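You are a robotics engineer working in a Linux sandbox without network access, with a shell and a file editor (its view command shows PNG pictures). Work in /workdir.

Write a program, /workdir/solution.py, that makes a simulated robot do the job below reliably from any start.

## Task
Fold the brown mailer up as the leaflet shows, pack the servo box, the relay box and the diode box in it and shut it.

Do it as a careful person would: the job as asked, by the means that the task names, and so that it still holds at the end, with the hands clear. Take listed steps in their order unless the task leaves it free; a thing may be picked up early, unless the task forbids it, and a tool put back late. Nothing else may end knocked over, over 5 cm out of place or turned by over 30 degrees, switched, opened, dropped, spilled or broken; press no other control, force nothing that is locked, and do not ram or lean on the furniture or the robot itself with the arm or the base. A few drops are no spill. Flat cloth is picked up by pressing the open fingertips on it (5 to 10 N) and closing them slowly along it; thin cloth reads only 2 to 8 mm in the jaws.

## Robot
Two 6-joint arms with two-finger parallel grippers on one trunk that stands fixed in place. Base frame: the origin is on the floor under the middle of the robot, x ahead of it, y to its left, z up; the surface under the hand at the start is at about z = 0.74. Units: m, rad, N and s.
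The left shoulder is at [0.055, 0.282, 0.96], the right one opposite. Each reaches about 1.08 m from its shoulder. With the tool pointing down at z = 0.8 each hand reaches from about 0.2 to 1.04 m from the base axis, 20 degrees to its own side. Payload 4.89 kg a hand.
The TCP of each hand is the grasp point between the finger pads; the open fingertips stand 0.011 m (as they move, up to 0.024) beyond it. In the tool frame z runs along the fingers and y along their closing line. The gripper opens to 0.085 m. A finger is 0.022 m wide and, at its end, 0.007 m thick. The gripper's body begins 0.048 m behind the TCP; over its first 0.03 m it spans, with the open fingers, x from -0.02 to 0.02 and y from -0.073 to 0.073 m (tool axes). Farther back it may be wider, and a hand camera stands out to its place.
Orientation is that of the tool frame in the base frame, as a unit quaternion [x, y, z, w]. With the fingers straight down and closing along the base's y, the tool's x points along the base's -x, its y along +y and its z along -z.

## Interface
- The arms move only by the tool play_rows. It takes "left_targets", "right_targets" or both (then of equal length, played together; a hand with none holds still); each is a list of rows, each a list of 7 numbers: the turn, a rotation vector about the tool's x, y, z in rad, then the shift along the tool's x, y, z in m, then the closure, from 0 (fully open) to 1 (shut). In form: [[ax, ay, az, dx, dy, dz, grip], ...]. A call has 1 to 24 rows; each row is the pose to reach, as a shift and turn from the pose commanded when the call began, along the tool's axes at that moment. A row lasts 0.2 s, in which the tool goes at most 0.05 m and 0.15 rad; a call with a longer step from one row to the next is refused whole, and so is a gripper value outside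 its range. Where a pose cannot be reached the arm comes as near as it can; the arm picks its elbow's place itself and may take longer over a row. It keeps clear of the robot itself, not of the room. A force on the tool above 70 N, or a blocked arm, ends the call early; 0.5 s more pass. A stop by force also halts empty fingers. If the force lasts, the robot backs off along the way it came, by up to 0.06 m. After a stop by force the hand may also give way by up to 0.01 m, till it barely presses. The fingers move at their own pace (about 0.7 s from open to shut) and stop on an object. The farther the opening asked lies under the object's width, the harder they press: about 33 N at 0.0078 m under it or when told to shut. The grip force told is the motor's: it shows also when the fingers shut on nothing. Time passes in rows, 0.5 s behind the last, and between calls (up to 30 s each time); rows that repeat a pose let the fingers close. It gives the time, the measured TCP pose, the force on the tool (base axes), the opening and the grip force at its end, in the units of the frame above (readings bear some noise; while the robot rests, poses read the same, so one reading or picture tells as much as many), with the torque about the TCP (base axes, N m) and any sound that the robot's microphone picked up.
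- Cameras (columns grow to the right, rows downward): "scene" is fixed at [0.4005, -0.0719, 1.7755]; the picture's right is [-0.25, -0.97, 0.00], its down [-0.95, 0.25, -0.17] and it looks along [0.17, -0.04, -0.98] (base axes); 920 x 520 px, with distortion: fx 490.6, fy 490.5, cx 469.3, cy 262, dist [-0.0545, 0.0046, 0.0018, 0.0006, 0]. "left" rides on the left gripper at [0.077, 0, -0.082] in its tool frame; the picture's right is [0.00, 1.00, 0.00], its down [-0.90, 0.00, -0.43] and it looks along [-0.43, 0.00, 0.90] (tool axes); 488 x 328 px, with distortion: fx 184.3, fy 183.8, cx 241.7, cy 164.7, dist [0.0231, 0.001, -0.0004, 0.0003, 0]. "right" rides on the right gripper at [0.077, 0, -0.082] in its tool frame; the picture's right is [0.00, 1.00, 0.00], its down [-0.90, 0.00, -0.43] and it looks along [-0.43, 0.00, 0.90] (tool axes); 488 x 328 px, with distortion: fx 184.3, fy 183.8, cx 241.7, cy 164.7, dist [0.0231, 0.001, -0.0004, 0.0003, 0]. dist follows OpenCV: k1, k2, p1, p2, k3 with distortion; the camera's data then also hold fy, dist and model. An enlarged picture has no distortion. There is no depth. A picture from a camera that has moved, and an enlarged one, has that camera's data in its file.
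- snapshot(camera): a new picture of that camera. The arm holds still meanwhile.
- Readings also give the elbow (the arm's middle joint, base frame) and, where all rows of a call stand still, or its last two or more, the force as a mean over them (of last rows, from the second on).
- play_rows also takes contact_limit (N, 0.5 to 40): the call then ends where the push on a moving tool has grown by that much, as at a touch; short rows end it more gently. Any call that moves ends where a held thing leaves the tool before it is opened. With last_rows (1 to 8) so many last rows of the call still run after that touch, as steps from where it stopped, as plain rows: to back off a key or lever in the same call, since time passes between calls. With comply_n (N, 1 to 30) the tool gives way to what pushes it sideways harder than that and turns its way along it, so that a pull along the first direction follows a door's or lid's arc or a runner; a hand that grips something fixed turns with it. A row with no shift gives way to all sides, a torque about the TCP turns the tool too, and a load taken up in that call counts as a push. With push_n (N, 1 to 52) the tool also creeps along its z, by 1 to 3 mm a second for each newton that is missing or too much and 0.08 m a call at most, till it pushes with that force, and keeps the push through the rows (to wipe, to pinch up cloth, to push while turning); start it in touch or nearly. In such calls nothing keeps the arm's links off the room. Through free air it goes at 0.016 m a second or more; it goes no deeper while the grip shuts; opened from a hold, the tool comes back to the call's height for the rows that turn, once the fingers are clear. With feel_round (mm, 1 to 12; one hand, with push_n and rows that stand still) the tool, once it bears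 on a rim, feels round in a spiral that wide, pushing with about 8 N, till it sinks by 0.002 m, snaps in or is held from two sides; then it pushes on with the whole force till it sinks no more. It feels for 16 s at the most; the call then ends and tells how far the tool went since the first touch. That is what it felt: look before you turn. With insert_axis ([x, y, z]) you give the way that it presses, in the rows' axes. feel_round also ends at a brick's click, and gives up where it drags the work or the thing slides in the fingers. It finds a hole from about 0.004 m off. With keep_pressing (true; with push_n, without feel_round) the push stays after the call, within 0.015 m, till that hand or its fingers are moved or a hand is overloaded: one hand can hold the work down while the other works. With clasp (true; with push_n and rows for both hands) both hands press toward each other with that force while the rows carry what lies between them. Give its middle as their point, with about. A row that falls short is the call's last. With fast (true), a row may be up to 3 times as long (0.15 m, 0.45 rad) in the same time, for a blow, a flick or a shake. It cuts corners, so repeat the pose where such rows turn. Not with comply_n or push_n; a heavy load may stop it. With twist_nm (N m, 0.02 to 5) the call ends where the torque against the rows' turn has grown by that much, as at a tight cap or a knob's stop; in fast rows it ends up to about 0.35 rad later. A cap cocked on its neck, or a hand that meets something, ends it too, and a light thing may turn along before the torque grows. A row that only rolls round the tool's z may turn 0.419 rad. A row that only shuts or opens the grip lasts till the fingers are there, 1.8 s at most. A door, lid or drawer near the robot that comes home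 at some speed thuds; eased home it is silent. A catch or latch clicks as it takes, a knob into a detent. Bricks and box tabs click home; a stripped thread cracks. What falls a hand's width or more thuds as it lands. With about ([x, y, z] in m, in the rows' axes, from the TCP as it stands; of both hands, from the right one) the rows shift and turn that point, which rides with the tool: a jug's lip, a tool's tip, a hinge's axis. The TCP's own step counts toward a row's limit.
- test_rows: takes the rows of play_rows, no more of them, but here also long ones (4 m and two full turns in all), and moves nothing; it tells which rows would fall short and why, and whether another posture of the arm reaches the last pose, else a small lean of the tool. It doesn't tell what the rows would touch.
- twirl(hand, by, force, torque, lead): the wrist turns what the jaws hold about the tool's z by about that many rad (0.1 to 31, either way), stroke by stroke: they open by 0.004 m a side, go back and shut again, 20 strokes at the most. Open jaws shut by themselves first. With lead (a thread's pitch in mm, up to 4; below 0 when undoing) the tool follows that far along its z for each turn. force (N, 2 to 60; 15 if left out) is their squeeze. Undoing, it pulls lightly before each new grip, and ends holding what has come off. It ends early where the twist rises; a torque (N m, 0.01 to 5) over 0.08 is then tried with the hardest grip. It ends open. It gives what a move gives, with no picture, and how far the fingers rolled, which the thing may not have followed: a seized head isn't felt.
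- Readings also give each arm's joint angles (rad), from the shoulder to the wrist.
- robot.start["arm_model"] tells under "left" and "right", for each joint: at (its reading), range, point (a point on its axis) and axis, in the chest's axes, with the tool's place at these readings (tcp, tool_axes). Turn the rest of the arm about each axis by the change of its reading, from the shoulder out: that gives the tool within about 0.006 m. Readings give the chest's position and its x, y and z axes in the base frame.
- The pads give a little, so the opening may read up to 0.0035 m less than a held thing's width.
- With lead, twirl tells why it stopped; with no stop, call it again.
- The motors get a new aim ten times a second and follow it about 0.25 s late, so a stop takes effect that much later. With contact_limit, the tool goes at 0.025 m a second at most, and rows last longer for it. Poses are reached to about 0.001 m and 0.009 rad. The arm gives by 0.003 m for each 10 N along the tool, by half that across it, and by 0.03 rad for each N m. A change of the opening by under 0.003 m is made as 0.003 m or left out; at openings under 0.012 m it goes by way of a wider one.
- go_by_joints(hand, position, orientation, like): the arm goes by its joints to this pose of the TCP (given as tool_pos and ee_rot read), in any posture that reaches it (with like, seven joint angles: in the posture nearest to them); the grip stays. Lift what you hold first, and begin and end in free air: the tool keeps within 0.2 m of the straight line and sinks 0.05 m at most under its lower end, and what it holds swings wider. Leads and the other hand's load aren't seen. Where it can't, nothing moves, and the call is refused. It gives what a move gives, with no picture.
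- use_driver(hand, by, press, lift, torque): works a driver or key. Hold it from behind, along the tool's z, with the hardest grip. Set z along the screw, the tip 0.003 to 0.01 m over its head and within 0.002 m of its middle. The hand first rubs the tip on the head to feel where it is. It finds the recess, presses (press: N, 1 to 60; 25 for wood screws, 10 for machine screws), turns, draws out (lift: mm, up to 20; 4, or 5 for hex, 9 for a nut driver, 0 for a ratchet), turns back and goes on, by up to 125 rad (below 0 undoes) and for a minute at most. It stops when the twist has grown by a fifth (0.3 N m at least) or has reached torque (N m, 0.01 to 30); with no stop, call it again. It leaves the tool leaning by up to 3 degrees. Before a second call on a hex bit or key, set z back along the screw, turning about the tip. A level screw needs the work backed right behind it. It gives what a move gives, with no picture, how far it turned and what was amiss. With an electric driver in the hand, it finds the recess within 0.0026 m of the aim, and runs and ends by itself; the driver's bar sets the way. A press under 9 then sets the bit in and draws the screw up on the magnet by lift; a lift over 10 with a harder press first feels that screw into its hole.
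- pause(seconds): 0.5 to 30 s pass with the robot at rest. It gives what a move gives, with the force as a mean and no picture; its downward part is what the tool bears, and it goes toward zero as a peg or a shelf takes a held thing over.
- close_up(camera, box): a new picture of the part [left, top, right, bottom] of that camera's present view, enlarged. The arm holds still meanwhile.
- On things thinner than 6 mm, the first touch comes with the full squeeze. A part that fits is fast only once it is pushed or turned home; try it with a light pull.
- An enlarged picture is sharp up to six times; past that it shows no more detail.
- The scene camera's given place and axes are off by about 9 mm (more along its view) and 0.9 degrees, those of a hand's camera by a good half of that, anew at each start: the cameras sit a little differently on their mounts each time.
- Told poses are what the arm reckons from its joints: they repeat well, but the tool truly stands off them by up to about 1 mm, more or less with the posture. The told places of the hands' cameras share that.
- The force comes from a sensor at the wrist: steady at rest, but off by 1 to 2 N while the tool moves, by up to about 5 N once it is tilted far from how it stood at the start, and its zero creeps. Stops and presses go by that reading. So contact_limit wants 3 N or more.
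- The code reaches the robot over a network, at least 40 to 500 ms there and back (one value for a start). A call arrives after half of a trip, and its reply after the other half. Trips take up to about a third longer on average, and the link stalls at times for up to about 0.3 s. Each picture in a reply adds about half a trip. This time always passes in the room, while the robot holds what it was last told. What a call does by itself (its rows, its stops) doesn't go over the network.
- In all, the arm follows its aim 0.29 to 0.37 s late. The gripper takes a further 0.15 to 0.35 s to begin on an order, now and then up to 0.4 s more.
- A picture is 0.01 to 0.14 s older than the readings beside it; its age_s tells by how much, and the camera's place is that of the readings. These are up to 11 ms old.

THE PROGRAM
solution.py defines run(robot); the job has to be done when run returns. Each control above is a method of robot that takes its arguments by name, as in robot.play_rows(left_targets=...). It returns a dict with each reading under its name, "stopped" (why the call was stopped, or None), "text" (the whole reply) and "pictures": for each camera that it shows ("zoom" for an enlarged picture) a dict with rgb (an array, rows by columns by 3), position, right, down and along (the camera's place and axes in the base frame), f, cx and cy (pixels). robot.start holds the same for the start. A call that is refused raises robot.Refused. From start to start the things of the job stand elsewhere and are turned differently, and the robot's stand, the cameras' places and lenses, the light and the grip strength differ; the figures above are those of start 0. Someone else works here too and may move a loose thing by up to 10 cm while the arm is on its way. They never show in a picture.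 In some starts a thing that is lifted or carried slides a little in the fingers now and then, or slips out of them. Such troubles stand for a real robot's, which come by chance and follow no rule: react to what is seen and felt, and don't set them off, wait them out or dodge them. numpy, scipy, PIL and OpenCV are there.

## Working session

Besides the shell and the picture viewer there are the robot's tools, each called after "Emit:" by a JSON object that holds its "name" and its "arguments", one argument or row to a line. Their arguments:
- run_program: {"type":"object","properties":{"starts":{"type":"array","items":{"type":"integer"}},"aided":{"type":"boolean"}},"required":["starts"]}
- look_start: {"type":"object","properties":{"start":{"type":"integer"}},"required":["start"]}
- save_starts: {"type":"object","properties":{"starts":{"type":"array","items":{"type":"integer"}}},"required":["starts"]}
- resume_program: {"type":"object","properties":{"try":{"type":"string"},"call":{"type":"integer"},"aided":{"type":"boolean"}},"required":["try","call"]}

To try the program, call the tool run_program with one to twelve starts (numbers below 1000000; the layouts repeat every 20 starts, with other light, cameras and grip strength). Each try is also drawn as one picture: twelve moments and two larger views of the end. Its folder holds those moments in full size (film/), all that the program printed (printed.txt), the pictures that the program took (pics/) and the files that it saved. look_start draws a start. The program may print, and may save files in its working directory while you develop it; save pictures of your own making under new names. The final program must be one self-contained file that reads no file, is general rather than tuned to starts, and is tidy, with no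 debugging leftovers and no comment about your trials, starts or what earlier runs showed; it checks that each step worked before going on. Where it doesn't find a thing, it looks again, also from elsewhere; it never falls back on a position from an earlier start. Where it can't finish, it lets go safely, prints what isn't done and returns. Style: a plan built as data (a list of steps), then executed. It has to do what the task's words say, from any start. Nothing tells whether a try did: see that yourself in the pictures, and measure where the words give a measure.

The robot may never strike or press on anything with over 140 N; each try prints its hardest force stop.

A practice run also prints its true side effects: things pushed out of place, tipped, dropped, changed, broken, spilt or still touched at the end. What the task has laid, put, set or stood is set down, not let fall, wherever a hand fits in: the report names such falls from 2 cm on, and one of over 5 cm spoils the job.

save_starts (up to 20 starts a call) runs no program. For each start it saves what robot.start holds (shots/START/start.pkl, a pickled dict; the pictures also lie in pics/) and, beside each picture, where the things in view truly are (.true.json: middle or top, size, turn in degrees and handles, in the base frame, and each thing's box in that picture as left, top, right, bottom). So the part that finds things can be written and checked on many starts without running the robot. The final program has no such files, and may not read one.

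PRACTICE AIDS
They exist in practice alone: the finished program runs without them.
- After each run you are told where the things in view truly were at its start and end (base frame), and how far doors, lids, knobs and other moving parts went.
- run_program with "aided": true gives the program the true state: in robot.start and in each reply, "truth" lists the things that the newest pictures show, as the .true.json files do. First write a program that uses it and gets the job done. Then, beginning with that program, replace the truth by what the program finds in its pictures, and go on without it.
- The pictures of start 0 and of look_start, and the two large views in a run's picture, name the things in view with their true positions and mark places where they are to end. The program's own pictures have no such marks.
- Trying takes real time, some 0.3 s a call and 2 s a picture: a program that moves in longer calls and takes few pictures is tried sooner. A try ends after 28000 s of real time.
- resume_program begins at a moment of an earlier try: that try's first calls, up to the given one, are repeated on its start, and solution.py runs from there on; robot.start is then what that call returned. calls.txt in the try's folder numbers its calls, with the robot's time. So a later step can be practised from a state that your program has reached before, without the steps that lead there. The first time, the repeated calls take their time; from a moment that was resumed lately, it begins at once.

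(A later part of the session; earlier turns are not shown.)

```bash
cd /workdir && cat src/e_folds.py src/f_plan.py
```

```text
# ---------------------------------------------------------------- folding

def swung(hinge, outward, angle, radius, up=Z):
    """The point on the outer face of a panel folded by `angle`, at `radius` from its hinge."""
    return (hinge + (outward * cos(angle) + up * sin(angle)) * radius
            + outer_normal(outward, angle, up) * CARD / 2)


def outer_normal(outward, angle, up=Z):
    return outward * sin(angle) - up * cos(angle)


def lift_by_edge(job, hand, hinge, outward, length, axes, preload, arc):
    """Press a fingertip against the edge of a flat panel and carry the edge up by friction.

    `arc` lists angles, each with how much farther the finger presses in there.
    """
    def at(angle, radius, lift):
        return job.touching(swung(hinge, outward, angle, radius) + Z * lift, outward, axes)

    job.go(hand, [at(0, length + 8, 80), at(0, length + 8, 5)], free=True)
    idle = job.force(hand)
    for depth in (1, 2.2, 3.4):
        job.go(hand, [at(0, length + 8, -depth)], step=4)
        bearing = (job.force(hand) - idle)[2]
        if bearing > 1.5:
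            break
    table, radius = job.tip(hand)[2], length - preload / 2
    for _ in range(3):
        job.go(hand, [at(0, radius, 0.35 * (bearing - 1) - depth)], step=4)
        force = job.force(hand) - idle
        lacking = preload - (force @ outward - 0.5 * max(force[2], 0))
        if lacking < 1:
            break
        radius -= np.clip(0.6 * lacking, 0.8, 3)
    angles, deeper = np.transpose(arc)
    job.go(hand, [at(angle, radius - np.interp(angle, angles, deeper), table)
                  for angle in np.linspace(0, angles[-1], 14)[1:]], step=6)


def sink(job, hand, pose_at, height, limit=40):
    """Lower the fingers until they truly are at `height`, or push with `limit`; the arm gives under load."""
    aim = job.tip(hand)[2]
    for _ in range(6):
        now, force = job.tip(hand)[2], np.linalg.norm(job.force(hand))
        if now < height + 1 or force > limit:
            break
        aim -= min(1.4 * (now - height), 0.3 * (limit - force) + 2, 12)
        job.go(hand, [pose_at(max(height, now - 12), aim)], step=3)


def raise_front_wall(job, hand):
    def at(angle, radius, x):
        return job.touching(swung(vec(x, -54, CARD / 2), -Y, angle, radius), -Y, leaning())

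    lift_by_edge(job, hand, vec(25, -54, CARD / 2), -Y, 57.3, leaning(), 10, ((0, 0), (40, 0), (65, -2)))
    job.go(hand, [at(78, 51, 25), at(90, 49, 30), at(105, 48, 38), at(120, 48, 46)], step=8)
    job.go(hand, [at(90, 48, 46), at(60, 50, 46), at(45, 70, 46), at(45, 70, 46).raised(50)], step=20, free=True)


def break_back_crease(job, hand):
    """Hinge the floor up by its front wall while the back wall is held flat, then lay the floor down again."""
    def at(angle, opening=0, y=0):
        fold = vec(0, 54, CARD / 2) + turn(X, -angle) @ vec(40, y - 108, 0)
        tilt = turn(X, -0.55 * angle)
        return job.at(fold + tilt @ vec(0, 0, 34), tilt @ leaning(camera=(1, 0)), opening)

    job.go(hand, [at(0, 70, -8).raised(60), at(0, 70, -8)], free=True)
    job.go(hand, [at(0, 50, -4), at(0, 30), at(0, 30), at(0), at(0), at(0)])
    job.go(hand, [at(angle) for angle in (9, 18, 27, 36, 45, 55, 55, 46, 37, 28)], step=13)
    job.release(OTHER[hand])
    job.go(OTHER[hand], [job.at((-170, 0, 110), leaning(-30, 0, (-1, 0)), OPEN)], free=True)
    job.go(hand, [at(angle) for angle in (20, 10, 1)], step=15)
    job.look(['back wall'])
    job.hold(OTHER[hand], 'side flap')
    job.go(hand, [job.arms.aim[hand].opened(70)])
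    job.back_out(hand, 80)


def swing_back_wall(job, hand):
    """Swing the back wall far over, with the lid as a lever."""
    def at(angle, radius, below=0):
        return job.touching(swung(vec(-20, 54, CARD / 2), Y, angle, radius) - Z * below, Y, leaning())

    _, y, z = job.point('tuck flap', 0, 267.8)
    rest = np.degrees(np.arctan2(z, y - 54))
    job.go(hand, [job.at((120, 120, 220), leaning()), at(rest + 25, 235), at(rest, 228), at(rest, 228, 24)], free=True)
    job.go(hand, [at(rest, 212, 20)], step=8)
    job.go(hand, [at(angle, 212, 20) for angle in np.linspace(rest, max(rest, 50), 6)]
           + [at(angle, 212, 25) for angle in range(60, 91, 10) if angle > rest]
           + [at(angle, 187) for angle in range(100, 141, 10)], step=25)
    job.go(hand, [at(angle, 187) for angle in range(130, 69, -10)]
           + [at(60, 200), at(60, 250), job.at((160, 80, 250), leaning())], step=35, free=True)


def overfold_back_wall(job, hand):
    """Reach behind the lid and press the back wall down toward the floor."""
    def axes(lean, roll):
        return turn(vec(-sin(65), cos(65), 0), lean) @ leaning(camera=(cos(roll), sin(roll)))

    def at(angle, x, lean, roll=-80, radius=46):
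        return job.touching(swung(vec(x, 54, CARD / 2), Y, angle, radius), outer_normal(Y, angle), axes(lean, roll))

    job.go(hand, [job.at((200, 110, 170), axes(35, -80)), job.at((140, 140, 70), axes(58, -80)), at(50, 66, 58)],
           free=True)
    job.go(hand, [at(70, 66, 58), at(80, 64, 55), at(90, 62, 52), at(100, 58, 46, -82), at(110, 54, 40, -85),
                  at(122, 47, 30, -88, 48), at(135, 40, 20, -90, 50)], step=10)
    sink(job, hand, lambda height, aim: job.at((36, 18 + height / 4, aim), axes(20, -90)), 17)
    job.go(hand, [at(135, 45, 20, -90), at(110, 55, 40, -85), at(90, 62, 52), at(65, 66, 58),
                  job.at((150, 110, 80), axes(50, -80)), job.at((200, 60, 130), leaning(20, 10))], step=20, free=True)


def push_front_wall(job, hand, angles):
    """Get behind the front wall and fold it through these angles; returns the way back."""
    s = SIDE[hand]

    def at(angle, radius):
        return job.touching(swung(vec(30 * s, -54, CARD / 2), -Y, angle, radius), -Y, leaning(0, -15))

    job.go(hand, [job.at((30 * s, -120, 90), leaning()), job.at((30 * s, -120, 32), leaning())], free=True)
    path = [job.at((30 * s, -100, 32), leaning())]
    path += [at(angle, np.interp(angle, (95, 135), (48, 53))) for angle in angles]
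    job.go(hand, path, step=10)
    return path[:0:-1] + [at(70, 55), at(70, 55).raised(50)]


def overfold_front_wall(job, hand):
    way_back = push_front_wall(job, hand, (80, 95, 110, 125, 135))
    sink(job, hand, lambda height, aim: job.at((30, -9 - 0.35 * height, aim), leaning(0, -15)), 16, limit=34)
    job.go(hand, way_back, step=20, free=True)


EAR_SWEEPS = {     # the ear's angle; the fingertip's radius, the hand's lean outward and backward, the tip's height
    'back': ((-65, 40, 45, 8, 18), (-37, 40, 45, 5, 18), (0, 38, 48, 0, 16), (45, 38, 45, -5, 14),
             (90, 38, 38, -15, 14), (120, 40, 30, -22, 15), (170, 42, 28, -24, 15)),
    'front': ((-65, 38, 0, 0, 30), (-30, 38, 10, 0, 28), (0, 38, 25, 0, 22), (45, 38, 35, 0, 15),
              (90, 30, 40, 0, 13), (120, 32, 40, -3, 13), (170, 42, 42, 8, 14)),
}


def fold_ear(job, hand, wall):
    s, back = SIDE[hand], 1 if wall == 'back' else -1
    angles, *columns = np.transpose(EAR_SWEEPS[wall])

    def at(angle):
        radius, outward, backward, height = (np.interp(angle, angles, column) for column in columns)
        pose = job.touching(swung(vec(85 * s, 54 * back, height), X * s, angle, radius, -Y * back),
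                            outer_normal(X * s, angle, -Y * back), leaning(outward * s, backward))
        return pose.raised(TABLE + height - pose.tip[2])

    start, end = at(-65), at(70)
    if wall == 'back':
        job.go(hand, [job.at((200 * s, -20, 120), leaning(20 * s)), job.at((200 * s, 110, 80), leaning(45 * s, 8)),
                      start.shifted(job.axes @ vec(45 * s, 25, 15)), start], free=True)
    else:
        job.go(hand, [start.raised(60), start], free=True)
    job.go(hand, [at(angle) for angle in (*range(-45, 91, 15), 105, 121, 137, 153, 168, 168)], step=11)
    job.go(hand, [at(135), at(110), at(90), end, end.shifted(job.axes @ vec(50 * s, 0, 45))], step=20, free=True)


def square_walls(job, hand):
    """Folding the ears opens the front and back walls a little: push them upright again."""
    s = SIDE[hand]

    def behind_lid(angle, radius=190):
        return job.touching(swung(vec(20 * s, 54, CARD / 2), Y, angle, radius), Y, leaning())

    way_in = [job.at((160 * s, 60, 250), leaning()), behind_lid(62, 200).raised(60)]
    job.go(hand, [*way_in, behind_lid(62, 200)], free=True)
    job.go(hand, [behind_lid(angle) for angle in (80, 90, 102, 102)], step=15)
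    job.go(hand, [behind_lid(75), *way_in[::-1], job.at((150 * s, -70, 150), leaning())], free=True)
    job.go(hand, push_front_wall(job, hand, (75, 90, 100, 100)), step=20, free=True)


def roll_side_wall(job, hand):
    """Raise the side flap, roll it over the ears and click its inner wall into the floor."""
    s, y = SIDE[hand], -6
    outward, hinge, upright = X * s, vec(88 * s, y, CARD / 2), leaning(camera=(s, 0))

    def at_edge(angle, radius, below=0):
        return job.touching(swung(hinge, outward, angle, radius) - Z * below, outward, upright)

    def behind(x, z, roll=0):
        return job.at((s * x, y, z), leaning(0, -8, (s * cos(roll), -sin(roll))))

    def astride(x, z, opening, lean=0):
        """The inner fingertip at (x, z), the outer one beyond the wall."""
        return job.at((s * (x + opening / 2 * cos(lean)), y, z + opening / 2 * sin(lean)),
                      leaning(-lean * s, -8), opening)

    lift_by_edge(job, hand, hinge, outward, 122, upright, 5, ((0, 0), (15, 1), (30, 1), (36, 1.3)))
    job.go(hand, [at_edge(25, 121), at_edge(15, 123), at_edge(12, 130), at_edge(1, 130)], step=12)
    job.go(hand, [at_edge(1, 119)] + [at_edge(angle, np.interp(angle, (5, 20, 65), (119, 117.5, 116)),
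                                              np.interp(angle, (40, 65), (8, 0))) for angle in range(5, 66, 5)], step=8)
    job.go(hand, [behind(125, 108), behind(105, 108), behind(85, 105), behind(68, 94, 30), behind(56, 78, 70),
                  behind(49, 66, 90)], step=8)
    job.clicks_before = job.arms.clicks
    job.go(hand, [astride(49, 66, 15), astride(49, 66, 30), astride(50, 66, 45), astride(50, 45, 45),
                  astride(51, 28, 45), astride(51, 28, 45)], step=5)
    job.go(hand, [astride(58, 24, 38, 4), astride(66, 22, 31, 8), astride(73, 21, 24, 8), astride(77, 21, 19, 8),
                  astride(77, 21, 19, 8)], step=5)
    for height, opening in ((21, 15), (21, 10), (14, 10)):
        job.go(hand, [astride(79.5, height, opening, 8)] * 2, step=5)
    job.go(hand, [astride(71, 20, 31, 8)] * 4)
    job.go(hand, [astride(71, 100, 31)], free=True)


def up_lid(angle):
    """Along a panel that has swung forward by `angle` from upright."""
    return vec(0, -sin(angle), cos(angle))


def lid_angle(job):
    return job.state['back wall'] + job.state['lid'] - 90


def break_tuck_flap(job, hand):
    """Pinch the tuck flap and bend it forward while the lid leans back."""
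    s = SIDE[hand]

    def at(lid, flap, opening=0, beyond=20):
        fold = LID_HINGE + X * 20 * s + LID_DEPTH * up_lid(lid)
        pinch = job.at(fold + beyond * up_lid(flap), turn(X, flap) @ leaning(camera=(s, 0)))
        return pinch.opened(opening)

    start = vec(0, job.state['tuck flap']) + lid_angle(job)
    bent, rest = vec(-55, 50), vec(-24, 28)
    job.go(hand, [job.at((150 * s, 0, 260), leaning(camera=(s, 0)), 60), at(*start, 60, 80), at(*start, 60)], free=True)
    job.go(hand, [at(*start, 20)] + [at(*start)] * 3)
    job.go(hand, [at(*angles) for angles in (*np.linspace(start, bent, 9), *np.linspace(bent, rest, 5))], step=15)
    job.go(hand, [at(*rest, 60)] * 4 + [at(*rest, 60, 80), job.at((150 * s, 0, 240), leaning(camera=(s, 0)), 60)],
           free=True)


def fold_wing(job, hand):
    """Pinch the wing and turn it, sweep it on against the lid, and squeeze the fold."""
    outward, up, front = X * SIDE[hand], up_lid(lid_angle(job)), up_lid(lid_angle(job) + 90)
    crease, axes = LID_HINGE + outward * 77, tool_axes(-up - outward, outward - up)

    def pinching(angle, opening, away=0):
        swing = turn(np.cross(outward, front), angle)
        return job.at(crease + up * 62 + swing @ (outward * 30 - axes[:, 2] * away), swing @ axes).opened(opening)

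    def astride(out, ahead, opening, away=0):
        """The front finger `ahead` of the lid, and `out` beyond the crease."""
        tip = crease + outward * out + up * 75 + front * (ahead - opening / 2)
        return job.at(tip + axes @ vec(PAD_WIDTH / 2, 0, -away), axes, opening)

    set_angle = max(job.state[hand + ' wing'], 0)
    if set_angle < 40:
        job.go(hand, [pinching(set_angle, 50, 110), pinching(set_angle, 50)], free=True)
        job.go(hand, [pinching(set_angle, 0)] * 4)
        job.go(hand, [pinching(angle, 0) for angle in (*np.linspace(set_angle, 110, 12), 110, 100, 90, 80, 70, 60)])
        job.go(hand, [pinching(60, 25)] * 3 + [pinching(60, 25, 50)], step=20)
    job.go(hand, [astride(70, 15, 40, 10), astride(45, 15, 40)], step=20, free=True)
    job.go(hand, [astride(24, 21, 42), astride(12, 27, 44), astride(1.4, 30, 44), astride(1.4, 30, 44)], step=5)
    job.go(hand, [astride(-15, 27, 35), astride(-23, 18, 22), astride(-25, 10, 14), astride(-25, 10, 14)], step=4)
    job.go(hand, [astride(-25, CARD / 2, 0)] * 4)
    job.go(hand, [astride(-25, 16, 30)] * 3 + [astride(-25, 35, 50)] + [astride(-25, 60, 75)] * 3
           + [astride(-25, 60, 75, 90)], step=12, free=True)


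def shut_lid(job, hand):
    """Push the lid over with one finger, curl the tuck flap in with the other, and press the lid home."""
    s = SIDE[hand]

    def on_lid(lid, inset):
        return LID_HINGE + X * 10 * s + (LID_DEPTH - inset) * up_lid(lid) + CARD / 2 * up_lid(lid - 90)

    def pushing(lid, inset, lean, opening):
        return job.at(on_lid(lid, inset) + up_lid(lean + 90) * opening / 2, turn(X, lean) @ leaning(camera=(s, 0)),
                      opening)

    def curling(lid, flap, lean, reach):
        on_flap = (LID_HINGE + X * 10 * s + LID_DEPTH * up_lid(lid) + reach * up_lid(lid + flap)
                   + CARD / 2 * up_lid(lid + flap - 90))
        inset = (on_lid(lid, 0) - on_flap) @ up_lid(lean) / cos(lid - lean)
        return pushing(lid, inset, lean, np.linalg.norm(on_flap - on_lid(lid, inset)))

    start = lid_angle(job) - 11
    behind = pushing(start, 12, -15, OPEN)
    job.go(hand, [job.at((120 * s, 70, 260), leaning(10 * s, 10, (s, 0)), OPEN), behind.raised(90), behind], free=True)
    job.go(hand, [pushing(lid, 12, -15, OPEN) for lid in np.linspace(start, 55, 10)], step=10)
    job.go(hand, [pushing(55, 12, -10, 42)] * 2, step=5)
    job.go(hand, [curling(55, 55, -5, 30), curling(55, 70, 0, 30), curling(55, 85, 6, 30), curling(55, 100, 12, 28),
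                  curling(55, 112, 15, 26), curling(55, 112, 15, 26)], step=4)
    job.go(hand, [curling(60, 112, 17, 25), curling(65, 112, 20, 25), curling(72, 106, 22, 24)], step=4)
    home = pushing(90, 30, 0, 70)
    job.go(hand, [pushing(72, 30, 0, 60)] * 2 + [pushing(80, 30, 0, 65), home, home.raised(-2)], step=5)
    job.back_out(hand, 80)


# ---------------------------------------------------------------- the plan

Step = namedtuple('Step', 'words action check tries', defaults=[None, 3])


def held(hand, where, action):
    """The action, done while the other hand holds the mailer down."""
    def held_action(job):
        if job.hold(OTHER[hand], where):
            job.release(hand)
            job.stand_by(hand)
            job.look()
        action(job)
    return held_action


def fold(words, action, hand, hold, angles, **details):
    """A step after which each crease named in `angles` has to rest in the given range."""
    def check(job):
        job.stand_by(hand)
        job.look(list(angles))
        return all(low <= job.state[crease] <= high for crease, (low, high) in angles.items())
    return Step(words, held(hand, hold, partial(action, hand=hand, **details)), check)


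def blank_is_placed(job):
    find_blank(job)
    return at_work_place(job)


def clear_hands(job):
    for hand in HANDS:
        job.release(hand)
        job.stand_by(hand)


PLAN = [
    Step('find the mailer and the boxes', survey),
    *(Step(f'set the {name} aside', partial(set_aside, name=name), partial(is_aside, name=name), 5)
      for name in ('relay box', 'diode box', 'servo box')),
    Step('find the mailer again', find_blank),
    Step('slide the mailer to the work place', slide_blank, blank_is_placed, 6),
    Step('calibrate the cameras', calibrate),
    fold('raise the front wall', raise_front_wall, 'right', 'floor', {'front wall': (45, 100)}),
    fold('break the back crease', break_back_crease, 'right', 'back wall', {'back wall': (8, 100)}),
    fold('raise the back wall', swing_back_wall, 'right', 'side flap', {'back wall': (50, 100)}),
    fold('set the back wall upright', overfold_back_wall, 'right', 'side flap', {'back wall': (80, 105)}),
    fold('set the front wall upright', overfold_front_wall, 'right', 'side flap', {'front wall': (80, 105)}),
    *(fold(f'fold the {hand} {wall} ear in', fold_ear, hand, 'side flap', {f'{hand} {wall} ear': (65, 120)}, wall=wall)
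      for hand in ('right', 'left') for wall in ('back', 'front')),
    fold('square the front and back walls', square_walls, 'left', 'side flap',
         {'front wall': (82, 100), 'back wall': (82, 100)}),
    *(fold(f'roll the {hand} side wall in', roll_side_wall, hand, hold,
           {f'{hand} outer wall': (80, 100), f'{hand} wall top': (60, 120), f'{hand} inner wall': (60, 120)})
      for hand, hold in (('left', 'side flap'), ('right', 'side wall'))),
    fold('crease the tuck flap', break_tuck_flap, 'right', 'side wall', {'lid': (-40, -10), 'tuck flap': (35, 90)}),
    *(Step(f'pack the {name}', held('right', 'side wall', partial(pack, name=name)), partial(is_packed, name=name), 5)
      for name in SLOTS),
    *(fold(f'fold the {hand} wing in', fold_wing, hand, 'side wall', {f'{hand} wing': (85, 120)})
      for hand in ('right', 'left')),
    fold('shut the lid', shut_lid, 'left', 'side wall', {'lid': (85, 100), 'tuck flap': (80, 100)}),
    Step('take the hands away', clear_hands),
]


def let_go(job, hand):
    """Set down a box that the hand holds, open the fingers and lift them clear."""
    job.holds.pop(hand, None)
    with suppress(Trouble, job.robot.Refused):
        aim, opening = job.arms.aim[hand], job.arms.measured[hand].opening
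        if opening > max(aim.opening + 4, 15):
            job.go(hand, [aim.raised(TABLE + 2 - aim.tip[2])], contact_limit=6)
        job.go(hand, [job.arms.aim[hand].opened(min(opening + 10, OPEN))])
        job.back_out(hand, max(TABLE + 130 - job.arms.aim[hand].tip[2], 20))


def succeeds(job, step, part):
    """Run a step's action or check; after trouble, free the hands that don't hold the mailer down."""
    try:
        return part(job) is not False
    except (Trouble, job.robot.Refused) as trouble:
        print(f'Trouble in "{step.words}": {trouble}')
        for hand in HANDS:
            if hand not in job.holds:
                let_go(job, hand)
        return False


def carry_out(job, step):
    for _ in range(step.tries):
        done = succeeds(job, step, step.action)
        if succeeds(job, step, step.check) if step.check else done:
            return True
    return False


def run(robot):
    job = Job(robot)
    for index, step in enumerate(PLAN):
        if not carry_out(job, step):
            for hand in HANDS:
                let_go(job, hand)
            print('Not done:', '; '.join(step.words for step in PLAN[index:]))
            return
    print('The mailer is folded, packed and shut.')
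```

```bash
cd /workdir && cat dev/shim.py dev/build.py dev/load.py dev/ed.py
```

```text
# ================================================================ development shim
import pickle, time, base64, traceback
np.set_printoptions(precision=1, suppress=True, linewidth=200)
SHORT = {n: ''.join(w[0] for w in n.split()).upper() for n in STATE[3:]}
SHORT.update({'lid': 'LID', 'left wing': 'LLW', 'right wing': 'RLW'})
LOG = open('log.txt', 'w')
def log(*a): print(*a, file=LOG, flush=True)

class Spy:
    def __init__(s, robot, n=0):
        s.r, s.n, s.start, s.Refused, s.truth, s.t, s.shots = robot, n, robot.start, robot.Refused, {}, robot.start['t'], []
        s.seen = {}; s.job = None
    def __getattr__(s, name):
        def call(**k):
            s.n += 1
            rep = getattr(s.r, name)(**k); s.t = rep.get('t', s.t)
            tr = rep.get('truth')
            if name == 'snapshot':
                tr = (tr.get('things', tr) if isinstance(tr, dict) else tr) or []
                for t in tr:
                    n = t['name'].replace('brown mailer ', '').replace('lid wing', 'wing'); s.truth[n] = t; s.seen[n] = s.n
            else:
                extra = [l for l in rep['text'].split('\n') if l.strip() and not l.startswith(('left_', 'right_', 't:', 'chest', 'left joints allow', 'right joints allow', 'stops so far'))]
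                j = s.job; hs = [h for h in HANDS if h + '_targets' in k]
                if j is not None and j.state is not None:
                    def d(h):
                        p = Pose(np.array(rep[h + '_tool_pos']) * 1000, Rotation.from_quat(rep[h + '_ee_rot']).as_matrix(), rep[h + '_gripper_width'] * 1000)
                        return f"{h[0]}{'*' if h in hs else ''} {(p.tip - j.origin) @ j.axes} w{p.opening:.1f} F{np.array(rep[h + '_ft_force']) @ j.axes}"
                    log('    ', s.n, f'{s.t:.0f}', *[d(h) for h in (hs + [h for h in HANDS if h not in hs])], str(extra)[:170] if extra and not rep.get('stopped') else '')
                if rep.get('stopped'): log('   STOP', s.n, rep['stopped'][:90])
            return rep
        return call

def true_state(spy, old):
    T = spy.truth; fresh = {n for n, k in spy.seen.items() if k > spy.n - 3}
    if 'brown mailer' not in fresh: return None
    m = T['brown mailer']; src = [(0, 0)]; dst = [m['centre'][:2]]
    for n, p in {'front wall': (0, -54), 'back wall': (0, 54), 'left outer wall': (-88, 0), 'right outer wall': (88, 0), 'lid': (0, 112), 'tuck flap': (0, 216.6), 'left inner wall': (-153.3, 0), 'right inner wall': (153.3, 0), 'left wall top': (-146.4, 0), 'right wall top': (146.4, 0)}.items():
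        if n in fresh and T[n]['pivot'][2] < .743: src.append(p); dst.append(T[n]['pivot'][:2])
    src = np.array(src, float); dst = np.array(dst) * 1000; a = src - src.mean(0); b = dst - dst.mean(0)
    yaw = np.degrees(np.arctan2((a[:, 0] * b[:, 1] - a[:, 1] * b[:, 0]).sum(), (a * b).sum()))
    yaw = m['yaw'] + np.clip(wrap(yaw - m['yaw']), -.5, .5) if len(src) > 1 else m['yaw']
    c = dst.mean(0) - turn(Z, yaw)[:2, :2] @ src.mean(0)
    st = {**old, 'x': c[0], 'y': c[1], 'yaw': yaw}; known = {n for n in STATE[3:] if n in fresh}
    st.update({n: float(T[n]['now']) for n in known})
    for n in fresh:
        if n.endswith(' ear'):
            w = n.split()[1] + ' wall'
            if w not in known:
                p = (np.array(T[n]['pivot']) * 1000 - (*c, TABLE)) @ turn(Z, yaw); st[w] = np.degrees(np.arctan2(p[2] - 1.4, (-p[1] if 'front' in w else p[1]) - 54))
    return st, known, m['tilt']

def show(st, known=None):
    return f"({st['x']:.1f},{st['y']:.1f},{st['yaw']:.1f}) " + ' '.join(f"{SHORT[n]}{'' if known is None or n in known else '?'}={st[n]:.0f}" for n in STATE[3:] if abs(st[n]) >= 2.5)

DATA = {'looks': [], 'steps': []}
def save(): pickle.dump(DATA, open('data.pkl', 'wb'))
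def compare(job, tag, before=None, creases=(), count=3):
    spy = job.robot; got = true_state(spy, getattr(job, 'true', job.state))
    rec = dict(tag=tag, call=spy.n, count=count, before=before, creases=creases, seen=dict(job.state), mounts={k: v.copy() for k, v in job.mounts.items()}, truth=got, boxes={n: spy.truth.get(n) for n in BOX_COLOURS})
    DATA['looks'].append(rec)
    if got is None: log('  LOOK', spy.n, tag, 'seen', show(job.state)); return
    st, known, tilt = got; job.true = st
    err = {n: job.state[n] - st[n] for n in STATE}
    log('  LOOK', spy.n, tag, show(st, known), f'tilt {tilt}' if tilt else '', f"| err {err['x']:.1f},{err['y']:.1f},{wrap(err['yaw']):.1f}", *[f'{SHORT[n]}{err[n]:+.0f}' for n in STATE[3:] if n in known and abs(err[n]) > 4])
    if OPT.get('truth') and tag == 'look': job.state = dict(st)

_look = Job.look
def look(job, creases=(), *a, **k):
    before = dict(job.state); t0 = time.process_time()
    try: return _look(job, creases, *a, **k)
    finally: compare(job, 'look', before, creases)
Job.look = look
_find = find_blank
def find_blank(job):
    v = _find(job); compare(job, 'blank'); return v
PLAN = [s._replace(action=find_blank) if s.action is _find else s for s in PLAN]
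_see = see_box
def see_box(job, hand, name, *a, **k):
    r = _see(job, hand, name, *a, **k); t = job.robot.truth.get(name); b = job.boxes[name]
    DATA['looks'].append(dict(tag='box', call=job.robot.n, name=name, hand=hand, truth=t, box=tuple(b), found=bool(r), mounts={k: v.copy() for k, v in job.mounts.items()}))
    log('  BOX', job.robot.n, name, bool(r), np.array(b[:3]), b.size, f'{b.fit:.2f}', *(['err', vec(b.x - t['centre'][0] * 1000, b.y - t['centre'][1] * 1000, wrap(b.yaw - t['yaw'], 180)), 'tilt', t['tilt']] if t else []))
    return r

def run(robot):
    res = pickle.loads(base64.b64decode(OPT['resume'])) if 'resume' in OPT else None
    spy = Spy(robot, res['call'] if res else 0); job = Job(spy); spy.job = job; first = 0; tries = []
    if res:
        first = [s.words for s in PLAN].index(res['words']); job.__dict__.update(res['job']); job.arms.aim = {h: Pose(*p) for h, p in res['aim'].items()}
        job.boxes = {n: Box(*b) for n, b in job.boxes.items()}
        if job.room is not None: job.room = job.room.astype(float)
    try:
        for index, step in list(enumerate(PLAN))[first:]:
            d = {k: v for k, v in job.__dict__.items() if k not in ('robot', 'arms')}; d['boxes'] = {n: tuple(b) for n, b in job.boxes.items()}
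            if job.room is not None: d['room'] = np.minimum(job.room, 255).astype(np.uint8)
            DATA['steps'].append(pickle.dumps(dict(words=step.words, call=spy.n, job=d, aim={h: tuple(p) for h, p in job.arms.aim.items()})))
            if step.words == OPT.get('until'): break
            log(f'STEP {index} call {spy.n} t {spy.t:.0f} {step.words}'); count = [0]
            def action(job, step=step): count[0] += 1; log(' TRY', count[0]); step.action(job)
            ok = carry_out(job, step._replace(action=action))
            if step.action is calibrate: compare(job, 'calibrated', count=7); log('  mounts', {k: (v * (1000, 1000, 1000, 1, 1, 1)).round(1) for k, v in job.mounts.items()})
            if step.action is survey: log('  work place', job.work_place)
            if count[0] > 1: tries.append(f'{step.words} x{count[0]}')
            save()
            if not ok:
                print('FAILED', index, step.words, 'call', spy.n); log('FAILED', step.words); [let_go(job, h) for h in HANDS]; break
        else: print('ALL DONE')
    except Exception: print(traceback.format_exc()[-600:]); log(traceback.format_exc())
    save(); print('; '.join(tries), f't {spy.t:.0f}'); log('END', spy.n, spy.t)
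    if hasattr(job, 'true'): print(show(job.true))
"""build.py final | build.py [truth=1] [until=words] [resume=RUN:step index]"""
import sys,glob,pickle,base64,py_compile,zlib
src=''.join(open(f).read() for f in sorted(glob.glob('/workdir/src/[a-z]_*.py')))
if sys.argv[1:]!=['final']:
    opt=dict(a.split('=',1) for a in sys.argv[1:])
    if 'resume' in opt:
        run,k=opt['resume'].split(':'); d=pickle.load(open(glob.glob(f'/workdir/runs/{run}*/**/data.pkl',recursive=True)[0],'rb'))
        steps=[pickle.loads(s) for s in d['steps']]; s=[s for s in steps if k in s['words']][0]
        print('resume at call',s['call'],s['words']); opt['resume']=base64.b64encode(pickle.dumps(s)).decode()
    src+=f'\nOPT = {opt!r}\n'+open('/workdir/dev/shim.py').read()
    if 'extra' in opt: src+=open('/workdir/dev/'+opt['extra']).read()
open('/workdir/solution.py','w').write(src); py_compile.compile('/workdir/solution.py',doraise=True)
import json,pickle,glob,sys,time,os
from PIL import Image
for f in sorted(glob.glob('/workdir/src/[a-z]_*.py')): exec(compile(open(f).read(),f,'exec'))
np.set_printoptions(precision=2,suppress=True,linewidth=200)
def shot(s):
    st=pickle.load(open(f'/workdir/shots/{s}/start.pkl','rb')); T={}
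    for f in glob.glob(f'/workdir/shots/{s}/pics/*.true.json'):
        d=json.load(open(f)); T.update({t['name']:t for t in (d.get('things',d) if isinstance(d,dict) else d)})
    return st,T
def picfile(f):
    d=json.load(open(f[:-4]+'.json')); d['rgb']=np.array(Image.open(f).convert('RGB')); return d
def grid(ims,cols,out='/workdir/v/m.png'):
    h=max(i.shape[0] for i in ims); w=max(i.shape[1] for i in ims); rows=-(-len(ims)//cols); o=np.zeros((rows*h,cols*w,3),np.uint8)
    for k,i in enumerate(ims): o[k//cols*h:k//cols*h+i.shape[0],k%cols*w:k%cols*w+i.shape[1]]=i if i.ndim==3 else i[...,None]
    Image.fromarray(o).save(out)
def sub(f,a,b):
    p='/workdir/'+f; s=open(p).read(); assert s.count(a)==1,(f,a,s.count(a)); open(p,'w').write(s.replace(a,b))
def between(f,a,b,new):
    """replace from a up to (not including) b; b=None: to the end"""
    p='/workdir/'+f; s=open(p).read(); assert s.count(a)==1,(f,a,s.count(a)); i=s.index(a); j=s.index(b,i+1) if b else len(s); open(p,'w').write(s[:i]+new+s[j:])
```

```bash
cd /workdir && cut -c1-230 runs/036_start0/log.txt | head -150
```

```text
STEP 0 call 0 t 0 find the mailer and the boxes
 TRY 1
  LOOK 4 blank (499.7,3.0,59.6)   | err -2.1,1.2,-0.1
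  work place [450.   0.]
STEP 1 call 4 t 2 set the relay box aside
 TRY 1
     5 6 l* [384.6 362.3 299.6] w85.1 F[-0.1  0.4  0.3] r [-310.9  -70.3  298.8] w85.1 F[ 0.2  0.  -0.1] 
     6 10 r* [ -85.1 -201.2  130.7] w85.1 F[-0.2  0.5 -0.3] l [384.7 362.2 299.5] w85.1 F[-0.2  0.1  0.3] 
  BOX 7 relay box True [ 623.5 -174.2   95. ] (36, 62, 21) 0.96 err [-5.5 -2.2  0. ] tilt 0
     8 12 r* [ -89.9 -199.3   60.3] w85.1 F[ 0.5 -0.3  0.6] l [384.7 362.2 299.5] w85.1 F[-0.2  0.2  0.1] 
  BOX 9 relay box True [ 624.4 -173.4   95.5] (36, 62, 21) 0.95 err [-4.6 -1.4  0.5] tilt 0
     10 14 r* [ -88.8 -199.    33.2] w60.3 F[0.1 0.1 0.4] l [384.7 362.2 299.5] w85.1 F[-0.1  0.   0.1] 
     11 16 r* [ -88.3 -199.2   11.9] w59.9 F[ 0.1 -0.2  0.1] l [384.8 362.3 299.6] w85.1 F[-0.4  0.   0.1] 
     12 18 r* [ -88.6 -199.2    7.7] w35.5 F[-0.2 -0.3  0.5] l [384.7 362.2 299.6] w85.1 F[-0.2 -0.   0.2] 
     13 21 r* [-341.9 -152.2   18.1] w35.5 F[ 0.6 -0.6  0.2] l [384.9 362.  299.4] w85.1 F[-0.3  0.4  0.1] 
     14 23 r* [-341.5 -152.6    7.8] w35.5 F[ 0.1 -0.3  1.1] l [384.9 362.2 299.4] w85.1 F[-0.6  0.1  0.1] 
   STOP 14 stopped in row 1 (right hand): the force on the tool changed by as much as was asked; the 
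     15 24 r* [-341.5 -152.6    8.8] w43.7 F[ 0.4 -0.1  0.4] l [384.9 362.2 299.4] w85.1 F[-0.6  0.3  0.1] 
     16 26 r* [-341.7 -152.2   68.7] w43.7 F[ 0.1 -0.2  0.1] l [384.9 362.2 299.4] w85.1 F[-0.2  0.1  0.1] 
     17 28 r* [-341.2 -153.   131. ] w85.1 F[ 0.4 -0.5 -0.5] l [384.9 362.2 299.4] w85.1 F[-0.4  0.1  0.2] 
  BOX 18 relay box True [ 454.1 -369.2   90. ] (36, 62, 21) 0.96 err [-5.9 -1.2  0. ] tilt 0
STEP 2 call 18 t 28 set the diode box aside
 TRY 1
     19 31 r* [ -12.8 -388.3  131.3] w85.1 F[-0.2 -0.6  0.8] l [385.  362.4 299.4] w85.1 F[-0.1 -0.2  0.1] 
  BOX 20 diode box True [ 828.8 -199.4   45. ] (36, 62, 21) 0.89 err [-4.2  3.6  1. ] tilt 0
     21 32 r* [  -6.8 -389.4   61.4] w85.1 F[-0.4 -0.8  0.8] l [385.  362.3 299.4] w85.1 F[-0.2  0.2 -0.1] 
  BOX 22 diode box True [ 829.7 -200.4   44. ] (36, 62, 21) 0.90 err [-3.3  2.6  0. ] tilt 0
     23 34 r* [  -8.5 -389.3   32.9] w59.9 F[-0.1  0.1  0.6] l [384.9 362.2 299.4] w85.1 F[-0.4  0.5  0.1] 
     24 36 r* [  -8.7 -389.6   12. ] w59.9 F[-0.2 -0.2  0.8] l [384.9 362.2 299.4] w85.1 F[-0.4  0.2 -0.2] 
     25 38 r* [  -8.7 -389.6    7.9] w35.2 F[-0.1  0.3  0.8] l [384.9 362.2 299.4] w85.1 F[-0.4  0.5 -0.1] 
     26 43 r* [-447.2 -196.    17.5] w35.2 F[ 0.1 -0.3  0.5] l [384.8 361.9 299.4] w85.1 F[-0.2  0.2  0.3] 
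     27 44 r* [-447.  -195.6    7.7] w35.2 F[-0.3 -0.7  0.4] l [384.9 362.2 299.4] w85.1 F[-0.2  0.1  0.2] 
   STOP 27 stopped in row 1 (right hand): the force on the tool changed by as much as was asked; the 
     28 47 r* [-447.  -195.4    8.7] w43.3 F[-0.1 -0.9  0.5] l [384.9 362.2 299.4] w85.1 F[-0.5  0.2  0. ] 
     29 48 r* [-447.1 -195.1   68.2] w43.3 F[-0.3 -0.1 -0.3] l [384.9 362.1 299.4] w85.1 F[-0.2 -0.   0.2] 
     30 50 r* [-446.7 -196.1  131.1] w85.1 F[ 0.2  0.3 -0.4] l [384.9 362.2 299.4] w85.1 F[ 0.  -0.2  0. ] 
  BOX 31 diode box True [ 438.7 -481.7   89.5] (36, 62, 21) 0.94 err [-5.3 -1.7 -0.5] tilt 0
STEP 3 call 31 t 50 set the servo box aside
 TRY 1
     32 54 r* [260.6 -64.3 130.8] w85.1 F[-0.6  0.   0.1] l [385.  362.4 299.4] w85.1 F[-0.1 -0.2 -0.2] 
  BOX 33 servo box True [681.8 197.7  47.5] (36, 62, 21) 0.93 err [-4.2  2.7 -0.5] tilt 0
     34 56 r* [259.6 -60.9  61.5] w85.1 F[ 0.1 -0.3  0.9] l [384.9 362.2 299.4] w85.1 F[ 0.1 -0.1 -0.4] 
  BOX 35 servo box True [683.1 196.9  47. ] (36, 62, 21) 0.92 err [-2.9  1.9 -1. ] tilt 0
     36 58 r* [260.9 -62.   32.6] w60.3 F[-0.4  0.3  0.5] l [384.9 362.2 299.4] w85.1 F[-0.2 -0.3 -0.2] 
     37 59 r* [261.  -62.1  12.4] w60.3 F[-0.1  0.4  0.4] l [384.9 362.2 299.4] w85.1 F[-0.2 -0.3  0. ] 
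     38 62 r* [261.  -62.1   8.3] w35.5 F[-0.4  0.1  2.9] l [384.9 362.2 299.4] w85.1 F[ 0.  -0.2 -0.2] 
     39 67 r* [-391.4 -119.    38.2] w35.5 F[-0.1  0.1 -0.1] l [384.8 362.1 299.4] w85.1 F[-0.3 -0.2 -0.1] 
     40 70 r* [-540.1 -131.8   16.3] w35.5 F[0.3 0.3 0.3] l [384.8 362.1 299.4] w85.1 F[-0.1 -0.1 -0.1] 
     41 71 r* [-539.8 -131.7    8.2] w35.5 F[0.2 0.4 2.1] l [384.9 362.2 299.4] w85.1 F[-0.2 -0.   0. ] 
   STOP 41 stopped in row 1 (right hand): the force on the tool changed by as much as was asked; the 
     42 72 r* [-539.8 -131.7    9.2] w43.7 F[-0.3  0.3  0.6] l [384.9 362.2 299.4] w85.1 F[-0.1 -0.3 -0.2] 
     43 74 r* [-539.6 -131.4   69. ] w43.7 F[-0.5  0.2 -0.3] l [384.8 362.1 299.4] w85.1 F[-0.2 -0.5  0. ] 
     44 76 r* [-540.1 -132.   130.7] w84.7 F[ 0.3 -0.4 -0.8] l [384.9 362.2 299.4] w85.1 F[-0.2  0.1 -0.1] 
  BOX 45 servo box True [ 336.  -529.1   91. ] (36, 62, 21) 0.94 err [-5.  -1.1  1. ] tilt 0
STEP 4 call 45 t 76 find the mailer again
 TRY 1
     46 78 l* [205.9 233.9 297.9] w85.1 F[-0.   0.2  0.3] r* [-312.1  -70.   298.2] w84.7 F[-0.1  0.1  0. ] 
  LOOK 49 blank (499.8,3.0,59.6)   | err -2.0,1.0,-0.1
STEP 5 call 49 t 78 slide the mailer to the work place
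 TRY 1
     50 82 l* [135.4 128.2   8.7] w0.0 F[ 0.1 -0.4  0.3] r* [-136.3  128.4    8.7] w0.0 F[ 0.  -0.2  0.4] 
     51 84 l* [136.3 127.7  -0.2] w0.0 F[-0.9  1.9  8. ] r* [-135.5  128.1   -0.3] w0.0 F[-1.2 -0.5  8.4] 
     52 86 l* [118.  122.6  -0.1] w0.0 F[ 0.2 -0.1 -0.1] r* [-116.8  122.     0.5] w0.0 F[-0.4 -0.1  0.1] 
     53 89 l* [133.   16.6   2.5] w0.0 F[-0.2  0.9  2.2] r* [-88.5  93.9   2.5] w0.0 F[-3.1 -2.8  6.6] 
     54 92 l* [129.  -48.7   2.6] w0.0 F[0.6 4.2 9. ] r* [-29.3 124.2   2.5] w0.0 F[-4.5 -1.7 12. ] 
     55 94 l* [109.1 -88.7   2.4] w0.0 F[ 2.6  5.2 11. ] r* [ 14.7 127.2   2.5] w0.0 F[-6.8 -1.  14.2] 
     56 96 l* [ 121.1 -103.7   57.8] w0.0 F[-0.1  0.1 -0.5] r* [ 13.3 146.6  56.8] w0.0 F[ 0.2 -0.3 -0.4] 
     57 99 l* [202.7 235.6 297.7] w85.1 F[ 0.2  0.2 -0.3] r* [-311.6  -69.8  298.7] w85.1 F[-0.4  0.2  0. ] 
  LOOK 60 blank (542.3,-28.6,22.6)   | err -0.4,2.1,0.1
 TRY 2
     61 104 l* [135.9 129.5   7. ] w0.0 F[-0.2 -0.3  0.1] r* [-137.   126.7    6.1] w0.0 F[ 0.2 -0.3  1. ] 
     62 105 l* [136.  128.6  -0.2] w0.0 F[-1.   0.9  4.8] r* [-135.1  127.4   -0.2] w0.0 F[ 0.  -0.2  5.2] 
     63 107 l* [117.4 122.6   0.7] w0.0 F[-0.  -0.1 -0.1] r* [-117.   122.3    0.6] w0.0 F[-0.3  0.3  0.1] 
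     64 110 l* [108.4  62.9   2.7] w0.0 F[-0.8  3.3  6.1] r* [-111.4  140.6    2.8] w0.0 F[-2.1 -2.1  5.8] 
     65 111 l* [111.5  40.3   2.4] w0.0 F[-1.   5.8 10.7] r* [-92.5 154.2   2.7] w0.0 F[-2.6 -2.8  8.3] 
     66 113 l* [129.8  35.   57.4] w0.0 F[ 0.1  0.1 -0.5] r* [-105.6  169.1   58.3] w0.0 F[ 0.2 -0.1 -0.2] 
     67 116 l* [ -5.6 355.  299.2] w85.1 F[-0.  -0.3 -0.4] r* [-236.  -197.7  298.8] w85.1 F[-0.1  0.1 -0.1] 
  LOOK 70 blank (541.9,-49.0,10.3)   | err -0.3,2.5,0.3
 TRY 3
     71 121 l* [135.6 129.8   6.9] w0.0 F[ 0.3 -0.1 -0.2] r* [-139.1  126.6    6.3] w0.0 F[0.3 0.7 0.2] 
     72 122 l* [135.8 127.9   0. ] w0.0 F[-0.1  1.5  2.9] r* [-136.3  127.6   -0.1] w0.0 F[-2.8 -1.3  6.1] 
     73 124 l* [117.5 122.5   0.8] w0.0 F[ 0.2 -0.  -0.1] r* [-116.9  122.1    0.6] w0.0 F[-0.7 -0.6  0. ] 
     74 127 l* [105.1  81.2   2.7] w0.0 F[-0.9  2.2  3.3] r* [-118.7  151.7    2.7] w0.0 F[-2.  -2.3  5.9] 
     75 129 l* [124.7  80.3  59.8] w0.0 F[ 0.3 -0.3 -0.7] r* [-134.2  162.4   59.7] w0.0 F[-0.1 -0.2 -0.6] 
     76 132 l* [-75.1 366.8 299.4] w85.1 F[ 0.2 -0.2 -0.4] r* [-187.3 -222.   300.1] w85.1 F[ 0.1  0.3 -0.4] 
  LOOK 79 blank (536.6,-52.9,6.8)   | err 0.1,2.0,0.2
 TRY 4
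     80 136 l* [132.7 127.1   6.5] w0.0 F[-0.1 -0.1 -0.1] r* [-135.1  125.7    5.7] w0.0 F[-0.1  0.1 -0.2] 
     81 138 l* [135.5 127.7  -0.3] w0.0 F[-3.5  0.   5.5] r* [-135.9  127.5   -0.2] w0.0 F[ 0.1 -3.2  4.8] 
     82 140 l* [117.7 122.8   0.7] w0.0 F[0.3 0.1 0.1] r* [-117.8  122.7    0.8] w0.0 F[ 0.1  0.1 -0.3] 
     83 142 l* [104.3  92.6   2.7] w0.0 F[-1.8  2.9  5.8] r* [-123.2  148.     2.6] w0.0 F[-0.8 -2.6  5.3] 
     84 144 l* [123.7  92.4  59.8] w0.0 F[ 0.2 -0.1 -0.6] r* [-140.1  158.1   60. ] w0.0 F[ 0.3 -0.1 -0.1] 
     85 147 l* [-92.  367.3 296.6] w85.1 F[ 0.1 -0.  -0.3] r* [-167.  -230.1  298.5] w84.7 F[ 0.3 -0.2  0.4] 
  LOOK 88 blank (528.0,-57.3,2.2)   | err 0.2,1.6,0.2
 TRY 5
     89 152 l* [134.7 128.5   6.6] w0.0 F[ 0.1  0.3 -0.3] r* [-135.9  127.1    6.9] w0.0 F[-0.1  0.1  0.2] 
     90 153 l* [135.8 127.9  -0.4] w0.0 F[-1.5  0.7  5.4] r* [-135.4  128.3   -0.1] w0.0 F[ 0.3 -1.2  3.1] 
     91 155 l* [117.7 122.4   1.4] w0.0 F[ 0.3  0.1 -0.3] r* [-117.4  122.9    1.3] w0.0 F[-0.3  0.2  0.3] 
     92 157 l* [105.7 103.8   0.2] w0.0 F[-0.1  0.6  0.3] r* [-126.   142.2    2.6] w0.0 F[-2.1 -2.7  6.6] 
     93 159 l* [124.9 106.7  59.1] w0.0 F[ 0.1  0.2 -0.6] r* [-143.5  150.9   60.2] w0.0 F[-0.4 -0.1 -0.1] 
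     94 162 l* [-112.6  361.5  297.3] w85.1 F[ 0.2 -0.  -0.5] r* [-139.4 -238.3  298. ] w85.1 F[-0.7 -0.2  0.1] 
  LOOK 97 blank (516.1,-62.1,-0.0)   | err -0.5,2.0,0.1
 TRY 6
     98 167 l* [-137.3  129.     8.5] w0.0 F[-0.2 -0.4  0.5] r* [139.2 124.2   6.6] w0.0 F[0.2 0.1 0.4] 
     99 169 l* [-136.3  128.2   -0.3] w0.0 F[-1.4  1.5  5.9] r* [136.5 127.3  -0.1] w0.0 F[-0.  -2.8  4.5] 
     100 171 l* [-118.   122.1    0.4] w0.0 F[-0.3  0.2 -0.1] r* [118.  122.    0.6] w0.0 F[-0.1 -0.3  0.3] 
     101 173 l* [-101.5  160.6    2.5] w0.0 F[-1.8 -2.   5.1] r* [122.1  87.5   2.7] w0.0 F[-1.5  2.5  5. ] 
     102 176 l* [-45.  191.    2.4] w0.0 F[-5.  -1.7 10. ] r* [120.2  22.4   2.6] w0.0 F[0.7 2.8 7.1] 
     103 178 l* [ 20.1 192.    2.2] w0.0 F[-6.5 -0.4 13.6] r* [ 89.2 -33.2   2.6] w0.0 F[ 4.   3.2 10.8] 
     104 180 l* [ 59.7 176.    2.4] w0.0 F[-7.3  2.1 16.4] r* [ 55.8 -59.    2.6] w0.0 F[ 5.4  4.  14.9] 
     105 182 l* [ 67.1 193.6  55.2] w0.0 F[-0.2 -0.5 -0.6] r* [ 57.8 -79.3  55.1] w0.0 F[ 0.5 -0.5 -0.3] 
     106 186 l* [-115.7  359.4  299.6] w85.1 F[ 0.1 -0.3 -0.3] r* [-115.7 -239.9  298.3] w85.1 F[-0.6  0.2 -0.5] 
  LOOK 109 blank (473.3,-55.5,-59.1)   | err 0.4,1.4,0.4
FAILED slide the mailer to the work place
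     110 188 l* [-340.6  119.6  299.6] w85.1 F[ 0.2 -0.  -0.4] r [ 172.4 -190.2  298.2] w85.1 F[-0.4 -0.2 -0.6] 
     111 189 l* [-340.6  119.7  319.8] w85.1 F[ 0.2 -0.6 -0.7] r [ 172.4 -190.3  298.3] w85.1 F[-0.6 -0.2 -0.6] 
     112 190 r* [ 172.4 -190.3  298.2] w85.1 F[-0.5 -0.6 -0.5] l [-340.6  119.7  319.7] w85.1 F[ 0.2 -0.4 -0.6] 
     113 191 r* [ 172.4 -190.3  318.2] w85.1 F[ 0.2 -0.2 -0.7] l [-340.6  119.7  319.8] w85.1 F[ 0.2 -0.4 -0.5] 
END 113 191.4
```

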